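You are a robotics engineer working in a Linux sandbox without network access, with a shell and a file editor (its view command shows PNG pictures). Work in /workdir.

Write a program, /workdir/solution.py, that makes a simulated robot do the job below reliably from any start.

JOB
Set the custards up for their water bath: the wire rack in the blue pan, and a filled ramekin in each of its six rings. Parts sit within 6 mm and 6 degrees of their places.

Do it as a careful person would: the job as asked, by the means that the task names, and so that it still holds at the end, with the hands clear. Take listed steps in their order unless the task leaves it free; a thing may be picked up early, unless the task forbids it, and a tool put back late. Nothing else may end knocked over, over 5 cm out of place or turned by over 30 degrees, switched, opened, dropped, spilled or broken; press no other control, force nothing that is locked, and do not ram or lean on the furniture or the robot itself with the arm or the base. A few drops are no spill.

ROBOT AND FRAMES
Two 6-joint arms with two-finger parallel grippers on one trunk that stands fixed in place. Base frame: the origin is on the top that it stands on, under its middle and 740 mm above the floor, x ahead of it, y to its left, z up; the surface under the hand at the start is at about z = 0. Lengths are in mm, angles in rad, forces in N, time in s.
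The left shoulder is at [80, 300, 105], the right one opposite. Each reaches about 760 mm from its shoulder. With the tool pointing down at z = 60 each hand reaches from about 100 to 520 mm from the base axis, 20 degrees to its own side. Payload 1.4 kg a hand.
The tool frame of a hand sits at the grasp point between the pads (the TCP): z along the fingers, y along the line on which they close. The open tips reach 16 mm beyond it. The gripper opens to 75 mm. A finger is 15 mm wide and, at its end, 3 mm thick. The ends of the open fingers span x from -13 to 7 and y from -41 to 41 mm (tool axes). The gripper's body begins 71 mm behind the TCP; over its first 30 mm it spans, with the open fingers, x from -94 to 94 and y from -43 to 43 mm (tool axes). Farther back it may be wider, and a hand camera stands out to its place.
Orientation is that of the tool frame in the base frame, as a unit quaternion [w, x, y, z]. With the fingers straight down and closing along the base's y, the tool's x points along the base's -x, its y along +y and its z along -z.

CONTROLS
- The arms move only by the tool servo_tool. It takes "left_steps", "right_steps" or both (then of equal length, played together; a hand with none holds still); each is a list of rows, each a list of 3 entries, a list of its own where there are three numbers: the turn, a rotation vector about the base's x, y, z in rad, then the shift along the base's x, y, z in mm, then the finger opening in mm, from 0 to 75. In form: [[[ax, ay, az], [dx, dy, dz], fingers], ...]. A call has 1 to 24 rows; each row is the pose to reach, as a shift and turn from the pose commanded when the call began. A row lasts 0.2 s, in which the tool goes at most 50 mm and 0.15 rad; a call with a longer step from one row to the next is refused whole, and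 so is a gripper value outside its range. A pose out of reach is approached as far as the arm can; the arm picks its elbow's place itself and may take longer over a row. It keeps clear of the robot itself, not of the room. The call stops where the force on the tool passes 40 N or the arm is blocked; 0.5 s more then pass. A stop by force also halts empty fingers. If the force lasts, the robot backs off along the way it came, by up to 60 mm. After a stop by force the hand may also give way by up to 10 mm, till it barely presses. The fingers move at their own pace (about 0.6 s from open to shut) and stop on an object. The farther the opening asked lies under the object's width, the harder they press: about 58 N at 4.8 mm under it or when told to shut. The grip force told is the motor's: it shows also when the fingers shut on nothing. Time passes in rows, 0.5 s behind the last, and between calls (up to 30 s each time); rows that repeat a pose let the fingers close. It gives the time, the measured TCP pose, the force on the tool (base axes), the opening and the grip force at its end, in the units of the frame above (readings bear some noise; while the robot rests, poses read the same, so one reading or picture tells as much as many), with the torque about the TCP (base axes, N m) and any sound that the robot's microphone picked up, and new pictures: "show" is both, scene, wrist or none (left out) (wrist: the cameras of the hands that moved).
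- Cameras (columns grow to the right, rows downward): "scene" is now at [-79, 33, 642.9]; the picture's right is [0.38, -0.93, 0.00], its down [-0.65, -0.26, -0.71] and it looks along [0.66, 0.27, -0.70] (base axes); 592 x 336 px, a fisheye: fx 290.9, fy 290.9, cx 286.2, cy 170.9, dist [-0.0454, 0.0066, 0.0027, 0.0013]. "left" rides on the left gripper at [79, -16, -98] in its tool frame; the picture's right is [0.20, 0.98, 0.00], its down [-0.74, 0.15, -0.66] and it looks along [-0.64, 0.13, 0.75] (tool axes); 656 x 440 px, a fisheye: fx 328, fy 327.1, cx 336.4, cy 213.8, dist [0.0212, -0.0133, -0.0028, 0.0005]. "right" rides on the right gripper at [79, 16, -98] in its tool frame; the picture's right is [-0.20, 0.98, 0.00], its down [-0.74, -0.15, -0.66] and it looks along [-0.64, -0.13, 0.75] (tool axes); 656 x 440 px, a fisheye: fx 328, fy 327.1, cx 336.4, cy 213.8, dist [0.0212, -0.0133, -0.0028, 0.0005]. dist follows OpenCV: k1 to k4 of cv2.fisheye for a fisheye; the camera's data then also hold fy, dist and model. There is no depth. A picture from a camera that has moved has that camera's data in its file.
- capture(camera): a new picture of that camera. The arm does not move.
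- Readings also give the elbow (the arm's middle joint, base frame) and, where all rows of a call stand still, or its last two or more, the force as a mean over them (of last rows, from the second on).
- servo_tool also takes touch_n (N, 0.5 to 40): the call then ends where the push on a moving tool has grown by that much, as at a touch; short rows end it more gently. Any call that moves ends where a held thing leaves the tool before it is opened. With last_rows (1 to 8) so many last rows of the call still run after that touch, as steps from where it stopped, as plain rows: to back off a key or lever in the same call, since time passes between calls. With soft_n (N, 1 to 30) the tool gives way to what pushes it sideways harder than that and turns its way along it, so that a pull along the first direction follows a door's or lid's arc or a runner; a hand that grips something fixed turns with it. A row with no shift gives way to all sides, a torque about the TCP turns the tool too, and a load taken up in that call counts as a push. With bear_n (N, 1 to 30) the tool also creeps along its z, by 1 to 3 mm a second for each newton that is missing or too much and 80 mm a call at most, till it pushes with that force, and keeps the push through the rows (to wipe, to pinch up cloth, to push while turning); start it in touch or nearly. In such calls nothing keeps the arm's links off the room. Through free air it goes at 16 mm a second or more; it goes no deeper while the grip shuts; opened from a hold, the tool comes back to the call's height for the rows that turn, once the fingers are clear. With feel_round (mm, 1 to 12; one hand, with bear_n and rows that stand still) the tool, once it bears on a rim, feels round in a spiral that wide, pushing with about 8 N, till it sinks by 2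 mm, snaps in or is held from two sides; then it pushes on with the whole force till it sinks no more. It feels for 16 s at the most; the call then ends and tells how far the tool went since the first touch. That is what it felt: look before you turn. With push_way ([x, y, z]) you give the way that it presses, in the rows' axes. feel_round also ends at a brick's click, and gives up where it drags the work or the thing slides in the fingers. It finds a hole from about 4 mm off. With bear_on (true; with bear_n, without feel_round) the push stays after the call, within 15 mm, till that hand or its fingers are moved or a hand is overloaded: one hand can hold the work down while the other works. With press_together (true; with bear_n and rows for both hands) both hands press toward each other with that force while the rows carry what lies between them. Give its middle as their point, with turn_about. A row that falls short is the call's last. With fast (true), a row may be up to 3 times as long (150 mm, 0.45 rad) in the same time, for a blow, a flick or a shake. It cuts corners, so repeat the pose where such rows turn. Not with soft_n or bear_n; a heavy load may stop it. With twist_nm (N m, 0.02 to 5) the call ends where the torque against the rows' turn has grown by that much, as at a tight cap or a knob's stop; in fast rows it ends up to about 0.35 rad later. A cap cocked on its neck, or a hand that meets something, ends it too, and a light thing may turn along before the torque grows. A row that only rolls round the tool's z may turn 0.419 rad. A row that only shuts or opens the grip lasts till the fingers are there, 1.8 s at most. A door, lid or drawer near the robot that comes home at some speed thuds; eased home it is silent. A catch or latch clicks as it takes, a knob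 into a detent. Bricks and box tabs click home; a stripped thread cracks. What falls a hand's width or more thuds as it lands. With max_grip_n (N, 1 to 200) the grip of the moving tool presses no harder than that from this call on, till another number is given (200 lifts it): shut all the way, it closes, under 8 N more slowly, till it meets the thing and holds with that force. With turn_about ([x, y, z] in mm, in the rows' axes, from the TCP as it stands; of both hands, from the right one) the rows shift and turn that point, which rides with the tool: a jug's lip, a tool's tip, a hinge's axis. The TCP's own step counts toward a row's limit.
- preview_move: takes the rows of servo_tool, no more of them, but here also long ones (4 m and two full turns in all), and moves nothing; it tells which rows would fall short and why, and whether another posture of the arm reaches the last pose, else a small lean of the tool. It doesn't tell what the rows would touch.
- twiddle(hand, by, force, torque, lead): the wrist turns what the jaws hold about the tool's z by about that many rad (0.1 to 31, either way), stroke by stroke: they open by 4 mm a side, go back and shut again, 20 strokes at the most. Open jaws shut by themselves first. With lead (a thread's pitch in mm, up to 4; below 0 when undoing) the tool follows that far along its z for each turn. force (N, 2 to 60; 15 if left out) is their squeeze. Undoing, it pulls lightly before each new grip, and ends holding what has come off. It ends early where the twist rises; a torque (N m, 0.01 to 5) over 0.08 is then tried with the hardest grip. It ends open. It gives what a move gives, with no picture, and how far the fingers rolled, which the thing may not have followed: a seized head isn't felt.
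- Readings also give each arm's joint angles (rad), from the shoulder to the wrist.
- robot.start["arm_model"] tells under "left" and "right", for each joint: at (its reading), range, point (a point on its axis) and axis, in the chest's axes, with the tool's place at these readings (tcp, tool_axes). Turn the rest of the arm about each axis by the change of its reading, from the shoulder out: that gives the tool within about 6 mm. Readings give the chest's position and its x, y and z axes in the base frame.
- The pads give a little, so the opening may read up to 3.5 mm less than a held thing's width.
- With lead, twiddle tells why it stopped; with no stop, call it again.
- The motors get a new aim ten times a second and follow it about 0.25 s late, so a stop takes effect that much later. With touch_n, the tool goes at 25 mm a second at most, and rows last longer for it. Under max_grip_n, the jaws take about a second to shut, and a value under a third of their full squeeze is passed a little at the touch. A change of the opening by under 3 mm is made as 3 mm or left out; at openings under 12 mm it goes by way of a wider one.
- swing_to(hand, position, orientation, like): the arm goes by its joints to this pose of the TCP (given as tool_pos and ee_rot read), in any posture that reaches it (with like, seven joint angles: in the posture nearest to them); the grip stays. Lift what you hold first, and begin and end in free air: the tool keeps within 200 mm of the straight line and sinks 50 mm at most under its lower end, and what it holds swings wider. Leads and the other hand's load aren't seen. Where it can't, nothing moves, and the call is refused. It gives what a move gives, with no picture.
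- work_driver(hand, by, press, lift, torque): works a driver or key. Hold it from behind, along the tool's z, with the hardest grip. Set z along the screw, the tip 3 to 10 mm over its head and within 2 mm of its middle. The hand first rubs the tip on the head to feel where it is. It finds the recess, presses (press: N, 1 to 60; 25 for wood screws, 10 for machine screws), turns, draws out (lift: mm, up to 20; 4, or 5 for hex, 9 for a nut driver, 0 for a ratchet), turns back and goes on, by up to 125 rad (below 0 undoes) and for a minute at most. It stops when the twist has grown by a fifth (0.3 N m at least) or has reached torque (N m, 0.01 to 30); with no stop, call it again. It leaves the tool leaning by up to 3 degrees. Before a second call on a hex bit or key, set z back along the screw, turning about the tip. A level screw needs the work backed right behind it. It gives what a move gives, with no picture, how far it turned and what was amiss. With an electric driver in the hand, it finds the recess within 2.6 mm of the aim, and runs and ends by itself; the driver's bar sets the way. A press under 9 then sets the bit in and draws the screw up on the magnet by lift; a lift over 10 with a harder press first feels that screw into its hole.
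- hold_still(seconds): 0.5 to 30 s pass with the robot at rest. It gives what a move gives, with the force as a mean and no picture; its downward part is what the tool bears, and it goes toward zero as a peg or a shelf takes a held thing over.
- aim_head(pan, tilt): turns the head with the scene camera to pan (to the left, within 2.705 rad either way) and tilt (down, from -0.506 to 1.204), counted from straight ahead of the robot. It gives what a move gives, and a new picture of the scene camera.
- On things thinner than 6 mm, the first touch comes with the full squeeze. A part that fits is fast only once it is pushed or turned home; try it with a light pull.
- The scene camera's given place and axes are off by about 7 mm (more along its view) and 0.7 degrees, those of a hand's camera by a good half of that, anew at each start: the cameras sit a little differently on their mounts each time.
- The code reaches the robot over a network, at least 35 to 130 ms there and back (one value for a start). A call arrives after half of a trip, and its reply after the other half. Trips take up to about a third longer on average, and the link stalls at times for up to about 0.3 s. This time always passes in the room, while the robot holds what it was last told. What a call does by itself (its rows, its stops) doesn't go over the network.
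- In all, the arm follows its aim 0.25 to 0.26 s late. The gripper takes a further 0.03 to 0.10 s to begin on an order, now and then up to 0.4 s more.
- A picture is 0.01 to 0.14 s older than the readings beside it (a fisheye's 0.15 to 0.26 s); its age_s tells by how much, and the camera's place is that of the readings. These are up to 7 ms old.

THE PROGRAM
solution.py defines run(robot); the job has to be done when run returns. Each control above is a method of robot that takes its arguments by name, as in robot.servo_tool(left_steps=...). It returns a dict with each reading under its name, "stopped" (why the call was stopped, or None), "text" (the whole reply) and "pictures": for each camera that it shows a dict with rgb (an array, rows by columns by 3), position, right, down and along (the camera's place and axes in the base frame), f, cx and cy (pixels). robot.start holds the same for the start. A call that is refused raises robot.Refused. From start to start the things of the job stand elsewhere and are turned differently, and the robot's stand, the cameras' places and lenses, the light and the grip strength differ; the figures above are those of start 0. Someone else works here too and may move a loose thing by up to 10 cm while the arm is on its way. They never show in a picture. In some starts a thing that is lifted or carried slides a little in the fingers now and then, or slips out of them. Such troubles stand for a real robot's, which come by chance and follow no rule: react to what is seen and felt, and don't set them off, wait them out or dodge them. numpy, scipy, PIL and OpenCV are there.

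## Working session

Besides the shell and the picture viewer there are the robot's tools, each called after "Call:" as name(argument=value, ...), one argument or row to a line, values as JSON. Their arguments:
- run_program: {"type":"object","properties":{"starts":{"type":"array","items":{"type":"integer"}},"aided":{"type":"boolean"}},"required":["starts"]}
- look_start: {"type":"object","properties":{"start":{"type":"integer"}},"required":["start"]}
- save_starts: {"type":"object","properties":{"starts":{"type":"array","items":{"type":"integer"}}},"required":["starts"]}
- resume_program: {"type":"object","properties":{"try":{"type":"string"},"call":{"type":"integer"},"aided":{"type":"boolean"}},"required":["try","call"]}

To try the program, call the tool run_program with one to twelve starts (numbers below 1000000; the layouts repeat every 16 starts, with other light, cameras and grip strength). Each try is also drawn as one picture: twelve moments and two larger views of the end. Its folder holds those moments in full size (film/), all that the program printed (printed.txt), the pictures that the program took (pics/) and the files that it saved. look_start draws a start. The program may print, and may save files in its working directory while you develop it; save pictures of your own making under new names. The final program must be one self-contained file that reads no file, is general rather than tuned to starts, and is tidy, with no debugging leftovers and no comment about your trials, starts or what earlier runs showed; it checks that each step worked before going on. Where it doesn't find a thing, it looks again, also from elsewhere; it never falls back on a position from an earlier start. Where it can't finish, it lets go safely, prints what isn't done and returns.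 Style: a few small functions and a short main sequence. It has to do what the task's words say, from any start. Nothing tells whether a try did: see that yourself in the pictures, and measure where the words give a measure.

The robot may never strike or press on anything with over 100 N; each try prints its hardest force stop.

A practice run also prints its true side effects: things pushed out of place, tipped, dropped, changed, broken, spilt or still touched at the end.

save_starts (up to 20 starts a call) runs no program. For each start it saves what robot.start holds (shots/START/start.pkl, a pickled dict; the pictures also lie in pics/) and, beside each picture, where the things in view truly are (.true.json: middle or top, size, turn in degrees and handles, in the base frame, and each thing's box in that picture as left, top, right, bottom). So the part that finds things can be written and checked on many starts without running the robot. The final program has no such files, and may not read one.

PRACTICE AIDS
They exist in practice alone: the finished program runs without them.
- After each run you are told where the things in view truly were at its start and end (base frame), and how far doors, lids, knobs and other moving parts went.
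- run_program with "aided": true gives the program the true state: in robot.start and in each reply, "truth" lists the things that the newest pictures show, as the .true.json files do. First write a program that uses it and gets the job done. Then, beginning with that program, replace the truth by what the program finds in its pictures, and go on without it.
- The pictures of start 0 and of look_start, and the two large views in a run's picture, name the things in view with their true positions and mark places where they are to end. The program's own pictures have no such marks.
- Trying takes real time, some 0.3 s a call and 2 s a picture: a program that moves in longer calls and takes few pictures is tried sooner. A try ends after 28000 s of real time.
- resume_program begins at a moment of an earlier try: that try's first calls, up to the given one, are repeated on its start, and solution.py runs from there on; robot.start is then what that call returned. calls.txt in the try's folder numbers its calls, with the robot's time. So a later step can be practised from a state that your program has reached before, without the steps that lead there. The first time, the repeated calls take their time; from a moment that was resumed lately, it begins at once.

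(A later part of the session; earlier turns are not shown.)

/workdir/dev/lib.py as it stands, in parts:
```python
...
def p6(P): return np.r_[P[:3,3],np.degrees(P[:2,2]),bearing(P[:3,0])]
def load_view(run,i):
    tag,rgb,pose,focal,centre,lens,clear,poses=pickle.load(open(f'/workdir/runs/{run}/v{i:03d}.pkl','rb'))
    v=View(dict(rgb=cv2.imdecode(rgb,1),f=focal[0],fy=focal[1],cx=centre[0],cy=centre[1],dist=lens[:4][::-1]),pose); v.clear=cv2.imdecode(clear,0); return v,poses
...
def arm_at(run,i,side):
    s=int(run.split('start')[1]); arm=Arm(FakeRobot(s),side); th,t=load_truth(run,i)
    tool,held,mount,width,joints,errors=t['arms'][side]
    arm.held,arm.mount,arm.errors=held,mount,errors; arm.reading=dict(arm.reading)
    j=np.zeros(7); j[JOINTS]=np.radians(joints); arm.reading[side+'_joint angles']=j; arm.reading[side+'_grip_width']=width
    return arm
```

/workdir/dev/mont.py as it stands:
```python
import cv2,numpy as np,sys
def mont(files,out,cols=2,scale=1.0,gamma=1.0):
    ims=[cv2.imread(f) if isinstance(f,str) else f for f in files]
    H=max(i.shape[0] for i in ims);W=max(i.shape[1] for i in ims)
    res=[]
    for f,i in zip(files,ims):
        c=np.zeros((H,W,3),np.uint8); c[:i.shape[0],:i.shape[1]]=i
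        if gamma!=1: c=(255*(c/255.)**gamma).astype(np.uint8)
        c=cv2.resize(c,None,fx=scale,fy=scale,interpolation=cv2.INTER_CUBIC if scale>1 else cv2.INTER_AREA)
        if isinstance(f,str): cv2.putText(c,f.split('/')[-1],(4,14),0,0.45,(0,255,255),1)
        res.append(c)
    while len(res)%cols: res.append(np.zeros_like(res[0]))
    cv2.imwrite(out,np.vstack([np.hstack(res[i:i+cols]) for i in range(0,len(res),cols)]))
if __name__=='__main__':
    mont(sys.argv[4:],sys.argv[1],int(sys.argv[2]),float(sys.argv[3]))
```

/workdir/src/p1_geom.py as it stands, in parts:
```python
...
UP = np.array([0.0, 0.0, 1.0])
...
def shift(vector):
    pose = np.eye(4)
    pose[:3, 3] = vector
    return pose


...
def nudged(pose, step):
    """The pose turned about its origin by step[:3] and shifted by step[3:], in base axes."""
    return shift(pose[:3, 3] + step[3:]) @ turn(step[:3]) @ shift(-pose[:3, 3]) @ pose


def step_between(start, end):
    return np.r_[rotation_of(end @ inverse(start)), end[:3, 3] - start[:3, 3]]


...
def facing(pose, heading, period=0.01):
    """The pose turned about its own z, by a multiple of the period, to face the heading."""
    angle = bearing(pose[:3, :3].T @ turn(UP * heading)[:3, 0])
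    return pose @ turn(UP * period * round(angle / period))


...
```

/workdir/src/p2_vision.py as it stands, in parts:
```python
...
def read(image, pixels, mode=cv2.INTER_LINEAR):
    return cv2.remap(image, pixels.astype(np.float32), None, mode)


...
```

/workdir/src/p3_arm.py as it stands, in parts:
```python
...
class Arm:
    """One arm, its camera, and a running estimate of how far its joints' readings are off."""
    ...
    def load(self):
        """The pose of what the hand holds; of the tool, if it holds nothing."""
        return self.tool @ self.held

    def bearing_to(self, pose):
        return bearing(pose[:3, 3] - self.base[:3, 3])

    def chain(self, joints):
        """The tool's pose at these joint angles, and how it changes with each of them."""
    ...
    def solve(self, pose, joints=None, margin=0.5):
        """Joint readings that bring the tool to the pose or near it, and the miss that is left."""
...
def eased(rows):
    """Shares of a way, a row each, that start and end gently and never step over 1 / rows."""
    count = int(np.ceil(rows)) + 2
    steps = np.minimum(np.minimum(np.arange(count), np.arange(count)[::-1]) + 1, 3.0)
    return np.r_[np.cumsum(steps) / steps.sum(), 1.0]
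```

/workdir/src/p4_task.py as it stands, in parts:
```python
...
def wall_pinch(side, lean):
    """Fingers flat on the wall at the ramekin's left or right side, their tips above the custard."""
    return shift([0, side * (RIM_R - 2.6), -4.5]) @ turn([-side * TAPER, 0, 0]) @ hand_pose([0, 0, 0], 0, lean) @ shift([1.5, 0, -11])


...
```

View /workdir/pics/a.png

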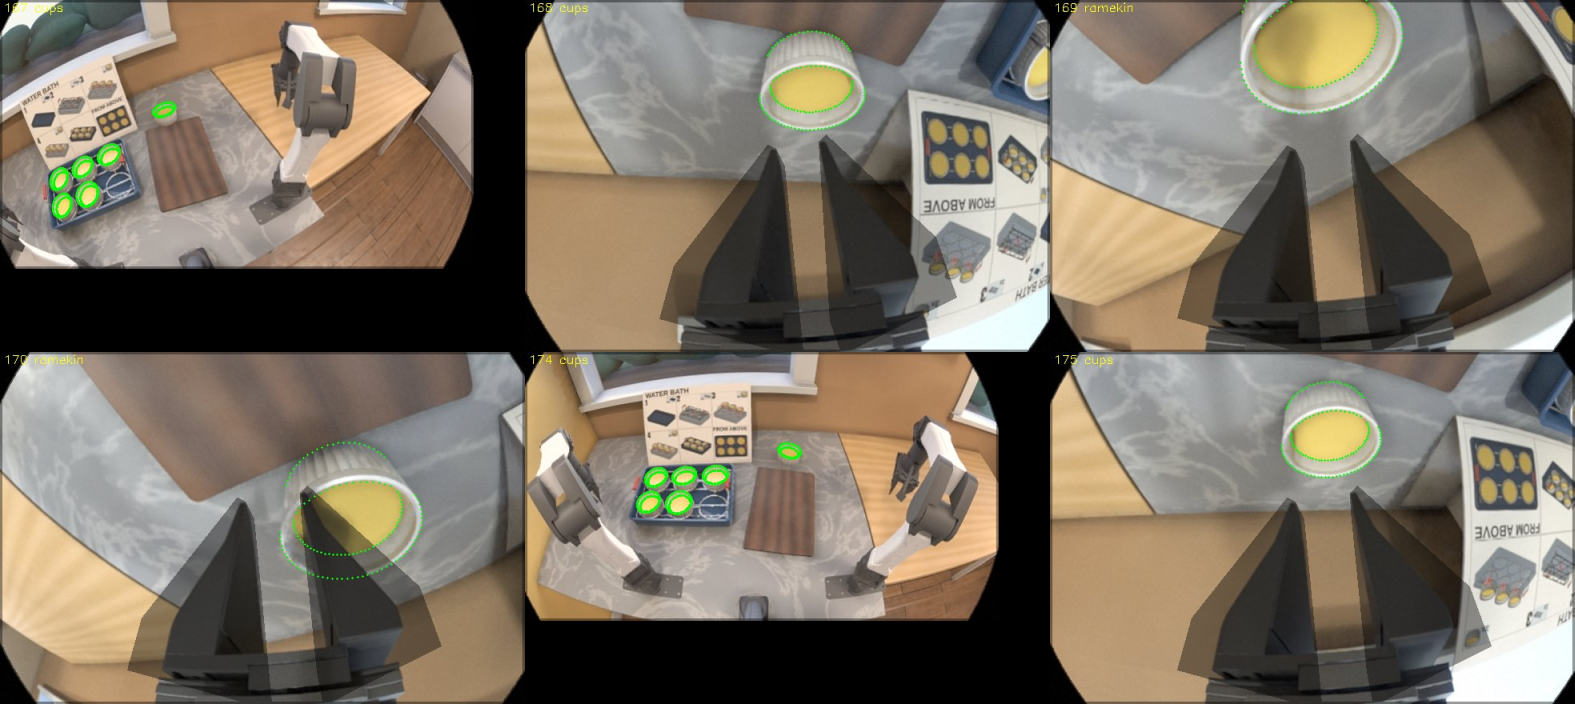

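```bash
cd /workdir; cat > /tmp/a.py <<'E'
exec(open('/workdir/dev/lib.py').read())
run='024_start18'
for i in (168,169,170,175,176,177):
    arm=arm_at(run,i,'right'); print(i,arm.joints,p6(arm.tool))
print(arm.limits.T, arm.errors)
arm=arm_at(run,168,'right')
cup=load_view(run,168)[1][0]
pose=facing(cup,arm.bearing_to(cup)-45.58); grip=wall_pinch(-1,17)
for h in (0,30,40): print(h,arm.solve(pose@shift(UP*h)@grip), arm.solve(pose@shift(UP*h)@grip,arm.joints))
start=arm.tool; step=step_between(start,pose@shift(UP*40)@grip); j=arm.joints
for s in np.linspace(0,1,11):
    j,m=arm.solve(nudged(start,step*s),j); print(round(s,1),j,round(m,1))
E
OMP_NUM_THREADS=1 python3 /tmp/a.py; grep -h "miss \[" runs/02[34]*/log.txt | python3 -c "
import sys,re
n=0
for l in sys.stdin:
    m=[float(x) for x in re.findall(r'-?\d+\.?\d*',l.split('miss [')[1].split(']')[0])]
    n+=1
    if max(map(abs,m[3:5]))>12 or abs(m[5])>22 or max(map(abs,m[:3]))>5: print(l[:170].rstrip())
print(n)"
```

```text
168 [22.   43.2  36.78 80.9  89.78 -2.01] [ 496.47 -129.95  151.51   14.07    5.27 -159.03]
169 [17.3  56.09 24.81 78.78 93.51 37.18] [ 556.49 -132.86  104.07   16.63    0.87  155.5 ]
170 [17.19 51.91 42.28 83.31 93.11 38.62] [ 488.48 -152.86   64.01   -0.26   -3.96  155.66]
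175 [18.62 34.61 51.8  68.93 89.5  -2.41] [ 507.82 -153.95  153.19   19.27    6.39 -162.01]
176 [ 24.92  47.61  43.77  68.58  87.61 -27.22] [ 525.53 -104.56   89.93   13.66    8.32 -129.91]
177 [ 24.81  46.93  54.37  59.19  87.49 -27.62] [ 526.43 -105.17   48.72   13.18    8.19 -129.67]
[[-148.  -88.    2.  -88.    2. -118.]
 [ 173.  118.  175.   88.  178.  118.]] [-0.    0.58  0.56  2.77  0.61  3.   13.47 -0.42  2.38]
0 (array([17.59, 49.13, 47.45, 72.84, 93.48, 38.54]), np.float64(0.029573206574161053)) (array([17.59, 49.17, 47.37, 72.9 , 93.48, 38.54]), np.float64(0.04097059531175085))
30 (array([17.38, 54.5 , 30.65, 84.26, 93.46, 38.33]), np.float64(0.02004186628634156)) (array([17.38, 54.48, 30.69, 84.23, 93.46, 38.33]), np.float64(0.03595828518927542))
40 (array([17.3 , 56.12, 25.3 , 87.5 , 93.43, 38.26]), np.float64(1.7740879925691575)) (array([17.3 , 56.12, 25.3 , 87.5 , 93.43, 38.26]), np.float64(1.7740879925691764))
0.0 [22.   43.2  36.78 80.9  89.78 -2.01] 0.0
0.1 [21.57 44.49 35.68 81.41 90.39  2.03] 0.0
0.2 [21.13 45.85 34.45 82.02 90.95  6.06] 0.0
0.3 [20.67 47.26 33.1  82.75 91.46 10.09] 0.0
0.4 [20.21 48.73 31.62 83.58 91.92 14.11] 0.0
0.5 [19.74 50.27 29.99 84.52 92.32 18.14] 0.0
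0.6 [19.26 51.89 28.18 85.59 92.67 22.16] 0.0
0.7 [18.78 53.61 26.17 86.79 92.95 26.19] 0.0
0.8 [18.29 54.89 25.01 87.5  93.18 30.21] 0.4
0.9 [17.8  55.51 25.14 87.5  93.33 34.23] 1.1
1.0 [17.3  56.12 25.3  87.5  93.43 38.26] 1.8
    . l t 16.0 n 7 at [383.7 582.6 150.1] miss [ 1.7 -3.  -0.8 13.6 10.8  0.1] F [7.6, 5.8, 3.0] w 75.0
    . l t 204.5 n 18 at [ 98.7  29.1 108. ] miss [ 1.2  2.5 11.5  5.   0.9  9.4] F [1.1, -2.5, 1.0] w 27.6  ["left hand out of reach, approached as far as the arm can: ro
    . l t 206.6 n 9 at [ 98.7  29.7 107.5] miss [ 1.5  3.3 11.  -0.3  1.2 44.3] F [0.1, -2.3, -0.1] w 27.6  ["left hand out of reach, approached as far as the arm can: ro
    . l t 208.5 n 8 at [ 98.2  29.6 107.5] miss [ 1.6  3.4 10.3 -1.   1.5 48.4] F [-0.2, -1.2, 1.7] w 27.6  ["left hand out of reach, approached as far as the arm can: ro
    . l t 209.3 n 5 at [ 98.2  29.6 107.5] miss [ 1.1  2.4  7.2 -0.7  1.1 33.9] F [0.5, -1.1, 1.7] w 27.6  ["left hand out of reach, approached as far as the arm can: row
    . l t 210.2 n 5 at [ 98.2  29.6 107.5] miss [ 1.1  2.4  7.2 -0.7  1.1 33.9] F [0.2, -2.4, 0.9] w 27.6  ["left hand out of reach, approached as far as the arm can: row
    . l t 210.9 n 5 at [ 98.2  29.6 107.5] miss [ 1.1  2.4  7.2 -0.7  1.1 33.9] F [0.6, -1.8, 1.1] w 27.6  ["left hand out of reach, approached as far as the arm can: row
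    . r t 435.1 n 14 at [191.3 -30.9 168.1] miss [  1.7   0.6 -10.   54.8 -19.1   9.1] F [1.1, 0.8, 0.5] w 0.0 stopped in row 10 (right hand): the held thing left the too
    . r t 813.4 n 11 at [ 558.  -282.7   96. ] miss [-0.2 -7.2  0.3 30.8 -2.4  1.8] F [7.8, 0.3, 0.2] w 27.9
    . r t 816.7 n 8 at [ 499.5 -281.1   62. ] miss [  0.3   6.2  -0.3 -24.3  -0.4  -2.9] F [5.9, 0.7, 0.7] w 28.1
    . l t 132.7 n 24 at [307.9 432.9 110.3] miss [ -4.7  -0.8   0.6  -1.  -22.4  13.8] F [0.6, -5.0, 7.5] w 45.7
    . l t 137.0 n 5 at [309.9 451.1 126.9] miss [  3.9   1.7  -0.7   1.   20.6 -15.6] F [-0.1, 0.0, -0.7] w 45.7
    . l t 170.4 n 46 at [330.3 506.2  79.4] miss [-13.6  -5.1  -2.4  20.6 -70.3  17.4] F [4.4, -18.2, 6.8] w 45.0
    . l t 174.9 n 6 at [310.6 571.8 129.7] miss [ 13.3   4.6   1.7 -19.8  66.2 -19.3] F [-1.4, -2.5, -1.6] w 45.7
    . l t 227.0 n 33 at [255.5 676.4  80.6] miss [-3.6 -0.5  7.6 -1.3 -1.  -0.2] F [0.6, 2.9, -2.7] w 26.6  ['left hand out of reach, approached as far as the arm can: ro
    . r t 877.5 n 14 at [ 557.6 -132.   106.3] miss [ 2.6 -9.2  0.5 36.7 11.4  9.6] F [7.3, 4.2, -0.8] w 28.3
    . r t 881.2 n 9 at [ 488.7 -152.6   65.3] miss [ -2.    6.7  -0.4 -28.8  -8.8  -3. ] F [-9.2, -2.4, -1.0] w 28.3
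    . r t 885.3 n 10 at [ 496.8 -160.4   59.9] miss [  1.1   3.6   1.1 -16.9   5.6   6.9] F [0.6, 1.1, 4.4] w 28.3
    . l t 520.0 n 7 at [411.7 111.5 111.5] miss [  1.9   3.2  -0.3 -13.6   5.8   2.6] F [3.5, -0.4, -0.9] w 4.2
    . l t 63.4 n 16 at [337.3 622.5  83.3] miss [-1.5 -1.3  7.8  1.8  2.8  4.2] F [0.2, -0.6, -4.0] w 26.4  ['left hand out of reach, approached as far as the arm can: ro
5484
```

```bash
cd /workdir; cat > /tmp/a.py <<'E'
import pickle,glob,numpy as np
np.set_printoptions(precision=0,suppress=True,linewidth=200)
rows=[]
for f in glob.glob('runs/02[1-4]*/t*.pkl'):
    t=pickle.load(open(f,'rb'))
    if t and t['camera'] in ('left','right'):
        j=t['arms'][t['camera']][4]; rows.append((j[3],t['camera'],j,f))
rows.sort(key=lambda r:-r[0])
print(len(rows),np.histogram([r[0] for r in rows],[0,60,70,75,78,80,82,84,86,88,90]))
for r in rows[:25]: print(r[1],r[2],r[3])
E
python3 /tmp/a.py; grep -n -B6 -A8 "t 813.4 n 11" runs/02[34]*/log.txt | cut -c1-190; grep -n -B8 -A10 "t 204.5 n 18" runs/02[34]*/log.txt | cut -c1-290
```

```text
3196 (array([611, 712, 619, 640, 273, 165, 116,  55,   5,   0]), array([ 0, 60, 70, 75, 78, 80, 82, 84, 86, 88, 90]))
left [-62.  39.  57.  88.  81. -98.] runs/024_start18/t035.pkl
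right [ 8. 56. 26. 88. 94. 28.] runs/024_start20/t171.pkl
left [-52.  38.  57.  87.  72. -96.] runs/024_start22/t010.pkl
right [ 2. 46. 45. 87. 91. 21.] runs/023_start11/t154.pkl
right [ 1. 54. 32. 87. 89. 24.] runs/023_start8/t150.pkl
left [ -2.  34.  50.  86. 102.  10.] runs/024_start17/t031.pkl
left [ -2.  34.  50.  86. 102.  10.] runs/024_start17/t030.pkl
right [25. 30. 56. 85. 80. -9.] runs/023_start9/t086.pkl
right [25. 30. 56. 85. 80. -8.] runs/024_start25/t097.pkl
left [-47.  30.  61.  85.  92.  25.] runs/023_start15/t002.pkl
left [ 18.  36.  50.  85.  78. -22.] runs/023_start13/t085.pkl
left [ 18.  36.  50.  85.  78. -22.] runs/023_start13/t086.pkl
left [  4.  38.  52.  85.  74. -33.] runs/024_start22/t062.pkl
left [  4.  38.  52.  85.  74. -33.] runs/024_start22/t063.pkl
left [25. 32. 57. 85. 90. -0.] runs/024_start18/t110.pkl
left [25. 32. 57. 85. 90. -0.] runs/024_start18/t109.pkl
left [-49.  29.  62.  85.  92.  26.] runs/023_start12/t002.pkl
left [ 25.  32.  56.  85.  87. -23.] runs/022_start14/t099.pkl
left [ 25.  32.  56.  85.  87. -23.] runs/022_start14/t098.pkl
left [ 25.  32.  57.  85.  87. -23.] runs/022_start14/t081.pkl
left [ 25.  32.  57.  85.  87. -23.] runs/022_start14/t082.pkl
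left [ 25.  32.  57.  85.  87. -23.] runs/022_start14/t083.pkl
right [  2. -21. 114.  85.  65. -78.] runs/024_start25/t067.pkl
left [27. 32. 56. 85. 88.  1.] runs/023_start8/t175.pkl
left [-44.  31.  58.  85.  86. -37.] runs/023_start8/t004.pkl
runs/024_start17/log.txt-750-RELAY right [ 567.  -249.3   53.     5.8    0.3   -0. ] [155.  40.  49.   0.   0.   0.]
runs/024_start17/log.txt-751-    . r t 807.9 n 11 at [ 512.8 -251.3  150.3] miss [ 0.3 -0.7 -0.2 -4.6  3.1  0.6] F [-3.2, -0.3, -3.0] w 22.0  
runs/024_start17/log.txt-752-   cup? 0.98 129 [ 541.1 -242.5   48.7    9.    -0.3    0. ]
runs/024_start17/log.txt-753-  snap 157 cups
runs/024_start17/log.txt-754-   pinch -1 12 15.75 -30.49
runs/024_start17/log.txt-755-    . r t 810.6 n 4 at [ 513.  -252.2  150.7] miss [-0.3  0.2 -0.1  0.3 -0.8  0.2] F [-0.1, 0.2, -0.9] w 27.9  
runs/024_start17/log.txt:756:    . r t 813.4 n 11 at [ 558.  -282.7   96. ] miss [-0.2 -7.2  0.3 30.8 -2.4  1.8] F [7.8, 0.3, 0.2] w 27.9  
runs/024_start17/log.txt-757-CREPT [ 0.   0.2 -0.1 -0.2 -0.5 -1.2]
runs/024_start17/log.txt-758-  snap 158 ramekin
runs/024_start17/log.txt-759-ramekin 1.0 105 [ 542.6 -243.3   50.4    9.5   -0.6  -23.7] d [ 0.3  0.6 -0.1  1.5 -0.8  1.7]
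runs/024_start17/log.txt-760-    . r t 816.7 n 8 at [ 499.5 -281.1   62. ] miss [  0.3   6.2  -0.3 -24.3  -0.4  -2.9] F [5.9, 0.7, 0.7] w 28.1  
runs/024_start17/log.txt-761-   search ramekin 0.66 60 -> 0.89 87
runs/024_start17/log.txt-762-  snap 159 ramekin
runs/024_start17/log.txt-763-ramekin 0.89 87 [ 535.1 -253.1   50.3    5.1   -7.7  -22.8] d [ 7.1 -4.5  0.2 -7.5 -9.8 -0.1]
runs/024_start17/log.txt-764-    . r t 820.4 n 9 at [ 509.7 -289.8   51.7] miss [ 0.   1.7  0.  -5.1  1.2 -1.8] F [2.1, 0.2, -0.2] w 27.9  
runs/023_start9/log.txt-157-FILL 0 [124.8   0.9  48.5  -1.3   2.3   0. ]
runs/023_start9/log.txt-158-    . l t 197.7 n 20 at [119.5  28.5 149.7] miss [-0.2 -0.2  0.7  1.1 -1.7 -0.2] F [1.2, 2.1, -1.9] w 45.6  
runs/023_start9/log.txt-159-   cup? 1.0 127 [126.2  -4.9  55.   -7.3  -1.1  -0.1]
runs/023_start9/log.txt-160-   cup? 1.0 127 [126.3  -5.   54.8  -7.2  -1.   -0.1]
runs/023_start9/log.txt-161-   cup? 0.99 126 [126.6  -5.1  54.7  -6.5  -0.9  -0.1]
runs/023_start9/log.txt-162-  snap 34 cups
runs/023_start9/log.txt-163-   pinch -1 12 19.63 -59.56
runs/023_start9/log.txt-164-    . l t 201.1 n 4 at [119.9  29.9 149.6] miss [ 0.1  0.   0.1  0.4  1.3 -0.2] F [0.2, -0.3, 0.9] w 27.6  
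runs/023_start9/log.txt:165:    . l t 204.5 n 18 at [ 98.7  29.1 108. ] miss [ 1.2  2.5 11.5  5.   0.9  9.4] F [1.1, -2.5, 1.0] w 27.6  ["left hand out of reach, approached as far as the arm can: row 14 (row 14: the arm would meet the robot's body; short by 3.0 mm and 0.052 rad)"]
runs/023_start9/log.txt-166-CREPT [ 0.1 -0.   0.   0.   0.5 -0.5]
runs/023_start9/log.txt-167-  snap 35 ramekin
runs/023_start9/log.txt-168-ramekin 0.98 117 [ 127.    -4.5   55.8   -8.    -0.8 -137.3] d [-0.3 -0.7 -0.1  0.9  0.4  0.8]
runs/023_start9/log.txt-169-    . l t 206.6 n 9 at [ 98.7  29.7 107.5] miss [ 1.5  3.3 11.  -0.3  1.2 44.3] F [0.1, -2.3, -0.1] w 27.6  ["left hand out of reach, approached as far as the arm can: row 2 (row 2: the arm would meet the robot's body; short by 7.0 mm and 0.035 rad)"]
runs/023_start9/log.txt-170-  snap 36 ramekin
runs/023_start9/log.txt-171-ramekin 0.99 119 [ 127.    -4.6   55.8   -8.2   -0.8 -136.7] d [-0.  -0.2 -0.  -0.  -0.   0.1]
runs/023_start9/log.txt-172-    . l t 208.5 n 8 at [ 98.2  29.6 107.5] miss [ 1.6  3.4 10.3 -1.   1.5 48.4] F [-0.2, -1.2, 1.7] w 27.6  ["left hand out of reach, approached as far as the arm can: row 1 (row 1: the arm would meet the robot's body; short by 4.0 mm and 0.017 rad)"]
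runs/023_start9/log.txt-173-    . l t 209.3 n 5 at [ 98.2  29.6 107.5] miss [ 1.1  2.4  7.2 -0.7  1.1 33.9] F [0.5, -1.1, 1.7] w 27.6  ["left hand out of reach, approached as far as the arm can: row 1 (row 1: the arm would meet the robot's body; short by 5.0 mm and 0.017 rad)"]
runs/023_start9/log.txt-174-    . l t 210.2 n 5 at [ 98.2  29.6 107.5] miss [ 1.1  2.4  7.2 -0.7  1.1 33.9] F [0.2, -2.4, 0.9] w 27.6  ["left hand out of reach, approached as far as the arm can: row 1 (row 1: the arm would meet the robot's body; short by 6.0 mm and 0.017 rad)"]
runs/023_start9/log.txt-175-    . l t 210.9 n 5 at [ 98.2  29.6 107.5] miss [ 1.1  2.4  7.2 -0.7  1.1 33.9] F [0.6, -1.8, 1.1] w 27.6  ["left hand out of reach, approached as far as the arm can: row 1 (row 1: the arm would meet the robot's body; short by 6.0 mm and 0.017 rad)"]
```

```bash
cd /workdir; ls runs/024_start18 | grep -v "^[vt][0-9]" ; grep -n " 87[0-9]\.\| 88[0-2]\." runs/024_start18/calls.txt | cut -c1-250; head -3 runs/024_start18/calls.txt | cut -c1-250
```

```text
calls.txt
film
film.png
log.txt
pics
printed.txt
solution.py
542:542 870.2 s servo_tool
543:543 871.4 s hold_still
544:544 871.5 s capture
545:545 873.8 s servo_tool
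546:546 877.5 s servo_tool
547:547 878.6 s hold_still
548:548 878.8 s capture
549:549 881.2 s servo_tool
550:550 882.4 s hold_still
551:551 882.5 s capture
1 1.6 s servo_tool
2 3.0 s servo_tool
3 5.6 s servo_tool
```

```bash
cd /workdir; cp solution.py /tmp/solution_dev.py; cat > solution.py <<'E'
import numpy as np
def run(robot):
    print(robot.start["text"])
    print(robot.aim_head(pan=-0.5, tilt=0.6)["text"][:80])
    robot.capture(camera="right")
    for step in ([[0,0,0],[0,0,0],28],[[0,0,0],[0,0,-8],28],[[0,0,0],[0,0,-8],28]):
        r=robot.servo_tool(right_steps=[step]*4)
        print(r["right_tool_pos"],np.degrees(r["right_joint angles"]).round(1),r["right_contact_force"],r["right_torque"],r["text"][:300].split("\n")[0])
E
```

```text
(no output)
```

Call:
resume_program(
  try="024_start18",
  call=546,
  aided=true,
)

```text
start 18: the program ran to its end; ended at 883 s after 5 calls; force stops 0; side effects: none; picture: runs/025_start18/film.png
truly, at the start (base frame, mm): enamel pan middle [369.0, 240.0, 25.0], turned -88.0 degrees; wire rack middle [353.0, 549.0, 47.0], turned 0.0 degrees; filled ramekin middle [165.0, -206.0, 30.0], turned 12.0 degrees; filled ramekin middle [326.0, -152.0, 34.0], turned -75.0 degrees; filled ramekin middle [468.0, -247.0, 30.0], turned 55.0 degrees; filled ramekin middle [188.0, 108.0, 24.0], turned -96.0 degrees; filled ramekin middle [344.0, -35.0, 34.0], turned -6.0 degrees; filled ramekin middle [528.0, -106.0, 30.0], turned -141.0 degrees; bath leaflet middle [630.0, 223.0, 133.0], turned -89.0 degrees; ramekin board middle [335.0, -93.0, 5.0], turned -98.0 degrees
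truly, at the end (base frame, mm): enamel pan middle [369.0, 240.0, 25.0], turned -88.0 degrees; wire rack middle [368.0, 238.0, 51.0], turned 92.0 degrees; filled ramekin middle [425.0, 131.0, 37.0], turned 33.0 degrees; filled ramekin middle [311.0, 344.0, 37.0], turned 52.0 degrees; filled ramekin middle [314.0, 236.0, 37.0], turned 179.0 degrees; filled ramekin middle [420.0, 347.0, 37.0], turned -30.0 degrees; filled ramekin middle [422.0, 240.0, 37.0], turned 48.0 degrees; filled ramekin middle [528.0, -106.0, 30.0], turned -141.0 degrees; ramekin board middle [335.0, -93.0, 5.0], turned -98.0 degrees; bath leaflet middle [630.0, 223.0, 133.0], turned -89.0 degrees
time_s: 877.5
left_tool_pos: [242.1, 487.7, 148.0]
left_ee_rot: [0.081, -0.374, 0.923, 0.04]
left_contact_force: [0.9, 1.1, -0.3]
left_torque: [0.01, 0.04, 0.01]
left_grip_width: 22.1
left_grasp_force: 0.1
left_joint angles: [-0.791, -0.035, 0.0, 1.754, 1.243, 1.581, -0.021]
left_elbow: [67.9, 308.0, 368.9]
right_tool_pos: [555.0, -128.8, 113.8]
right_ee_rot: [0.174, 0.175, 0.967, 0.056]
right_contact_force: [6.6, 3.3, -0.7]
right_torque: [0.27, -0.89, -0.04]
right_grip_width: 28.3
right_grasp_force: 0.0
right_joint angles: [0.302, 0.979, 0.0, 0.426, 1.374, 1.63, 0.649]
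right_elbow: [287.9, -229.0, 252.1]
right joints allow a turn about the tool's z of: [1.396, 0.0]
chest position: [-0.1, 0.1, 105.1]
chest axes: [[1.0, 0.0, 0.0], [0.0, 1.0, 0.0], [0.0, 0.0, 1.0]]
head pan, tilt: [-0.499, 0.902]
time_s: 878.8
left_tool_pos: [242.1, 487.7, 147.9]
left_ee_rot: [0.081, -0.374, 
[554.2, -129.0, 111.8] [17.3 56.1  0.  24.8 78.8 93.5 37.2] [0.8, 1.2, -1.6] [0.33, -1.01, 0.05] time_s: 880.4
[532.6, -136.0, 94.4] [17.3 54.9  0.  30.2 80.8 93.6 37.3] [7.4, 2.1, 1.2] [0.12, -0.32, 0.07] time_s: 881.8
[519.2, -139.7, 88.7] [17.3 53.1  0.  34.8 80.9 93.6 37.3] [4.9, 2.0, 1.8] [-0.01, 0.04, 0.02] time_s: 883.2
```

```bash
cd /workdir; ls runs/025_start18/film runs/025_start18/pics | head -30; python3 - <<'E'
import sys; sys.path.insert(0,'/workdir/dev')
from mont import *
import glob
f=sorted(glob.glob('/workdir/runs/025_start18/film/*')); p=sorted(glob.glob('/workdir/runs/025_start18/pics/*scene.png'))
a=[cv2.imread(f[0]),cv2.imread(p[-1])]
h=560
cv2.imwrite('/workdir/pics/a.png',np.hstack([cv2.resize(i,(int(i.shape[1]*h/i.shape[0]),h)) for i in a]))
E
```

```text
runs/025_start18/film:
00_0s.png
01_33s.png
02_70s.png
03_110s.png
04_165s.png
05_237s.png
06_301s.png
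07_417s.png
08_574s.png
09_709s.png
10_829s.png
11_883s.png

runs/025_start18/pics:
602_scene.json
602_scene.png
603_right.json
603_right.png
```

View /workdir/pics/a.png

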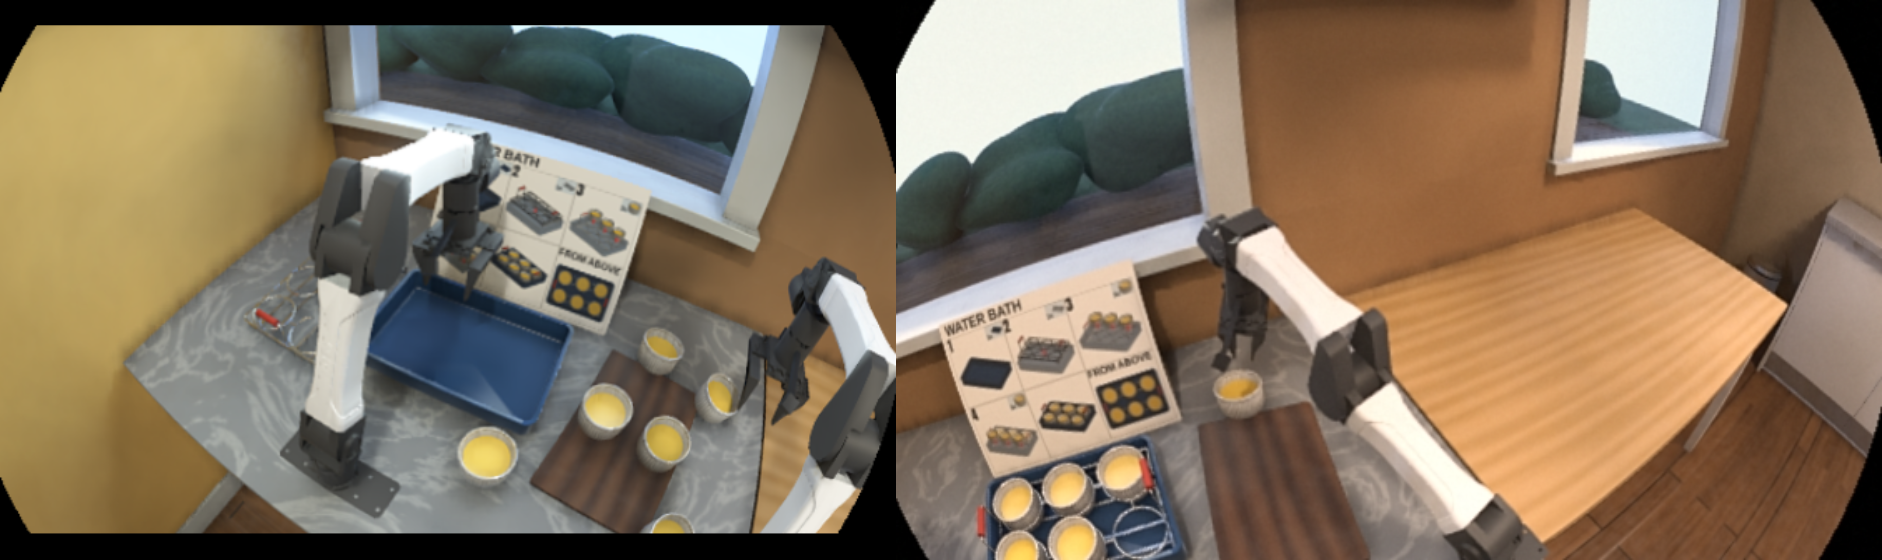

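```bash
cd /workdir; cat src/p1_geom.py src/p2_vision.py src/p3_arm.py | grep -v "# dev" > solution.py; cat >> solution.py <<'E'
import pickle
np.set_printoptions(precision=1,suppress=True,linewidth=200)
class R:
    def __init__(s,r): s.r=r; s.start=dict(pickle.load(open('/workdir/shots/2/start.pkl','rb')))
    def __getattr__(s,n): return getattr(s.r,n)
def run(robot):
    arm=Arm(R(robot),"right"); arm.reading=robot.start; arm.opening=28
    cmd=np.array([17.3,56.12,25.3,87.5,93.43,38.26])
    for goal in ([17.3,35,50,70,93,38],[17.3,35,50,78,93,38],[17.3,35,50,82,93,38],[17.3,35,50,86,93,38],[17.3,35,50,86,93,0],[17.3,35,50,86,93,-38],[17.3,35,50,70,93,-38],[17.3,35,50,86,93,-38],[17.3,45,35,86,93,-38],[17.3,52,25,86,93,-38],[17.3,52,25,86,93,38]):
        goal=np.array(goal,float); P=arm.chain(cmd)[0]
        rows=[[np.radians(s[:3]).tolist(),s[3:].tolist(),28] for s in (step_between(P,arm.chain(cmd+(goal-cmd)*k)[0]) for k in eased(12))]
        arm.reading=robot.servo_tool(right_steps=rows); cmd=goal
        print(goal,arm.joints,arm.reading["right_contact_force"],arm.reading["right_torque"],[l[:120] for l in arm.reading["text"].split("\n") if "reach" in l or "stop" in l])
E
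```

```text
(no output)
```

Call:
resume_program(
  try="024_start18",
  call=546,
  aided=true,
)

```text
start 18: the program ran to its end; ended at 918 s after 11 calls; force stops 0; side effects: none; picture: runs/026_start18/film.png
truly, at the start (base frame, mm): enamel pan middle [369.0, 240.0, 25.0], turned -88.0 degrees; wire rack middle [353.0, 549.0, 47.0], turned 0.0 degrees; filled ramekin middle [165.0, -206.0, 30.0], turned 12.0 degrees; filled ramekin middle [326.0, -152.0, 34.0], turned -75.0 degrees; filled ramekin middle [468.0, -247.0, 30.0], turned 55.0 degrees; filled ramekin middle [188.0, 108.0, 24.0], turned -96.0 degrees; filled ramekin middle [344.0, -35.0, 34.0], turned -6.0 degrees; filled ramekin middle [528.0, -106.0, 30.0], turned -141.0 degrees; bath leaflet middle [630.0, 223.0, 133.0], turned -89.0 degrees; ramekin board middle [335.0, -93.0, 5.0], turned -98.0 degrees
truly, at the end (base frame, mm): enamel pan middle [369.0, 240.0, 25.0], turned -88.0 degrees; wire rack middle [368.0, 238.0, 51.0], turned 92.0 degrees; filled ramekin middle [425.0, 131.0, 37.0], turned 33.0 degrees; filled ramekin middle [311.0, 344.0, 37.0], turned 52.0 degrees; filled ramekin middle [314.0, 236.0, 37.0], turned 179.0 degrees; filled ramekin middle [420.0, 347.0, 37.0], turned -30.0 degrees; filled ramekin middle [422.0, 240.0, 37.0], turned 48.0 degrees; filled ramekin middle [528.0, -106.0, 30.0], turned -141.0 degrees; ramekin board middle [335.0, -93.0, 5.0], turned -98.0 degrees; bath leaflet middle [630.0, 223.0, 133.0], turned -89.0 degrees
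[17.3 35.  50.  70.  93.  38. ] [17.4 35.7 48.6 70.8 93.3 37.4] [6.8, 2.0, 4.5] [-0.02, 0.07, -0.02] []
[17.3 35.  50.  78.  93.  38. ] [17.3 35.  49.6 77.9 93.1 37.3] [2.2, 1.7, 2.0] [0.03, -0.03, 0.01] []
[17.3 35.  50.  82.  93.  38. ] [17.4 35.1 49.4 82.  93.2 37.4] [-4.6, -1.4, -3.4] [0.02, -0.07, -0.04] []
[17.3 35.  50.  86.  93.  38. ] [17.3 35.2 49.1 84.9 93.1 37.4] [-3.4, -1.8, -3.0] [0.07, -0.18, -0.05] []
[17.3 35.  50.  86.  93.   0. ] [17.2 35.  49.9 85.  92.9 -0.6] [2.9, 1.2, 1.0] [0.01, -0.09, -0.04] []
[ 17.3  35.   50.   86.   93.  -38. ] [ 17.1  34.9  49.3  84.9  92.7 -38.8] [1.2, 0.2, 0.5] [0.03, -0.1, -0.05] []
[ 17.3  35.   50.   70.   93.  -38. ] [ 17.2  35.   49.5  70.4  92.7 -38.8] [0.2, -1.0, -1.1] [-0.01, 0.03, 0.03] []
[ 17.3  35.   50.   86.   93.  -38. ] [ 17.1  34.6  50.1  85.   92.7 -38.9] [-4.0, -1.2, -2.9] [0.05, -0.14, -0.02] []
[ 17.3  45.   35.   86.   93.  -38. ] [ 17.1  45.2  33.8  82.6  92.8 -38.7] [-2.5, -1.1, -2.1] [0.14, -0.45, 0.02] []
[ 17.3  52.   25.   86.   93.  -38. ] [ 17.2  52.2  24.5  78.6  92.8 -38.8] [-7.1, -1.7, -6.7] [0.27, -0.95, 0.02] []
[17.3 52.  25.  86.  93.  38. ] [17.2 53.8 22.  77.1 93.1 37.1] [-13.6, -5.0, -10.7] [0.43, -1.31, 0.04] []
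```

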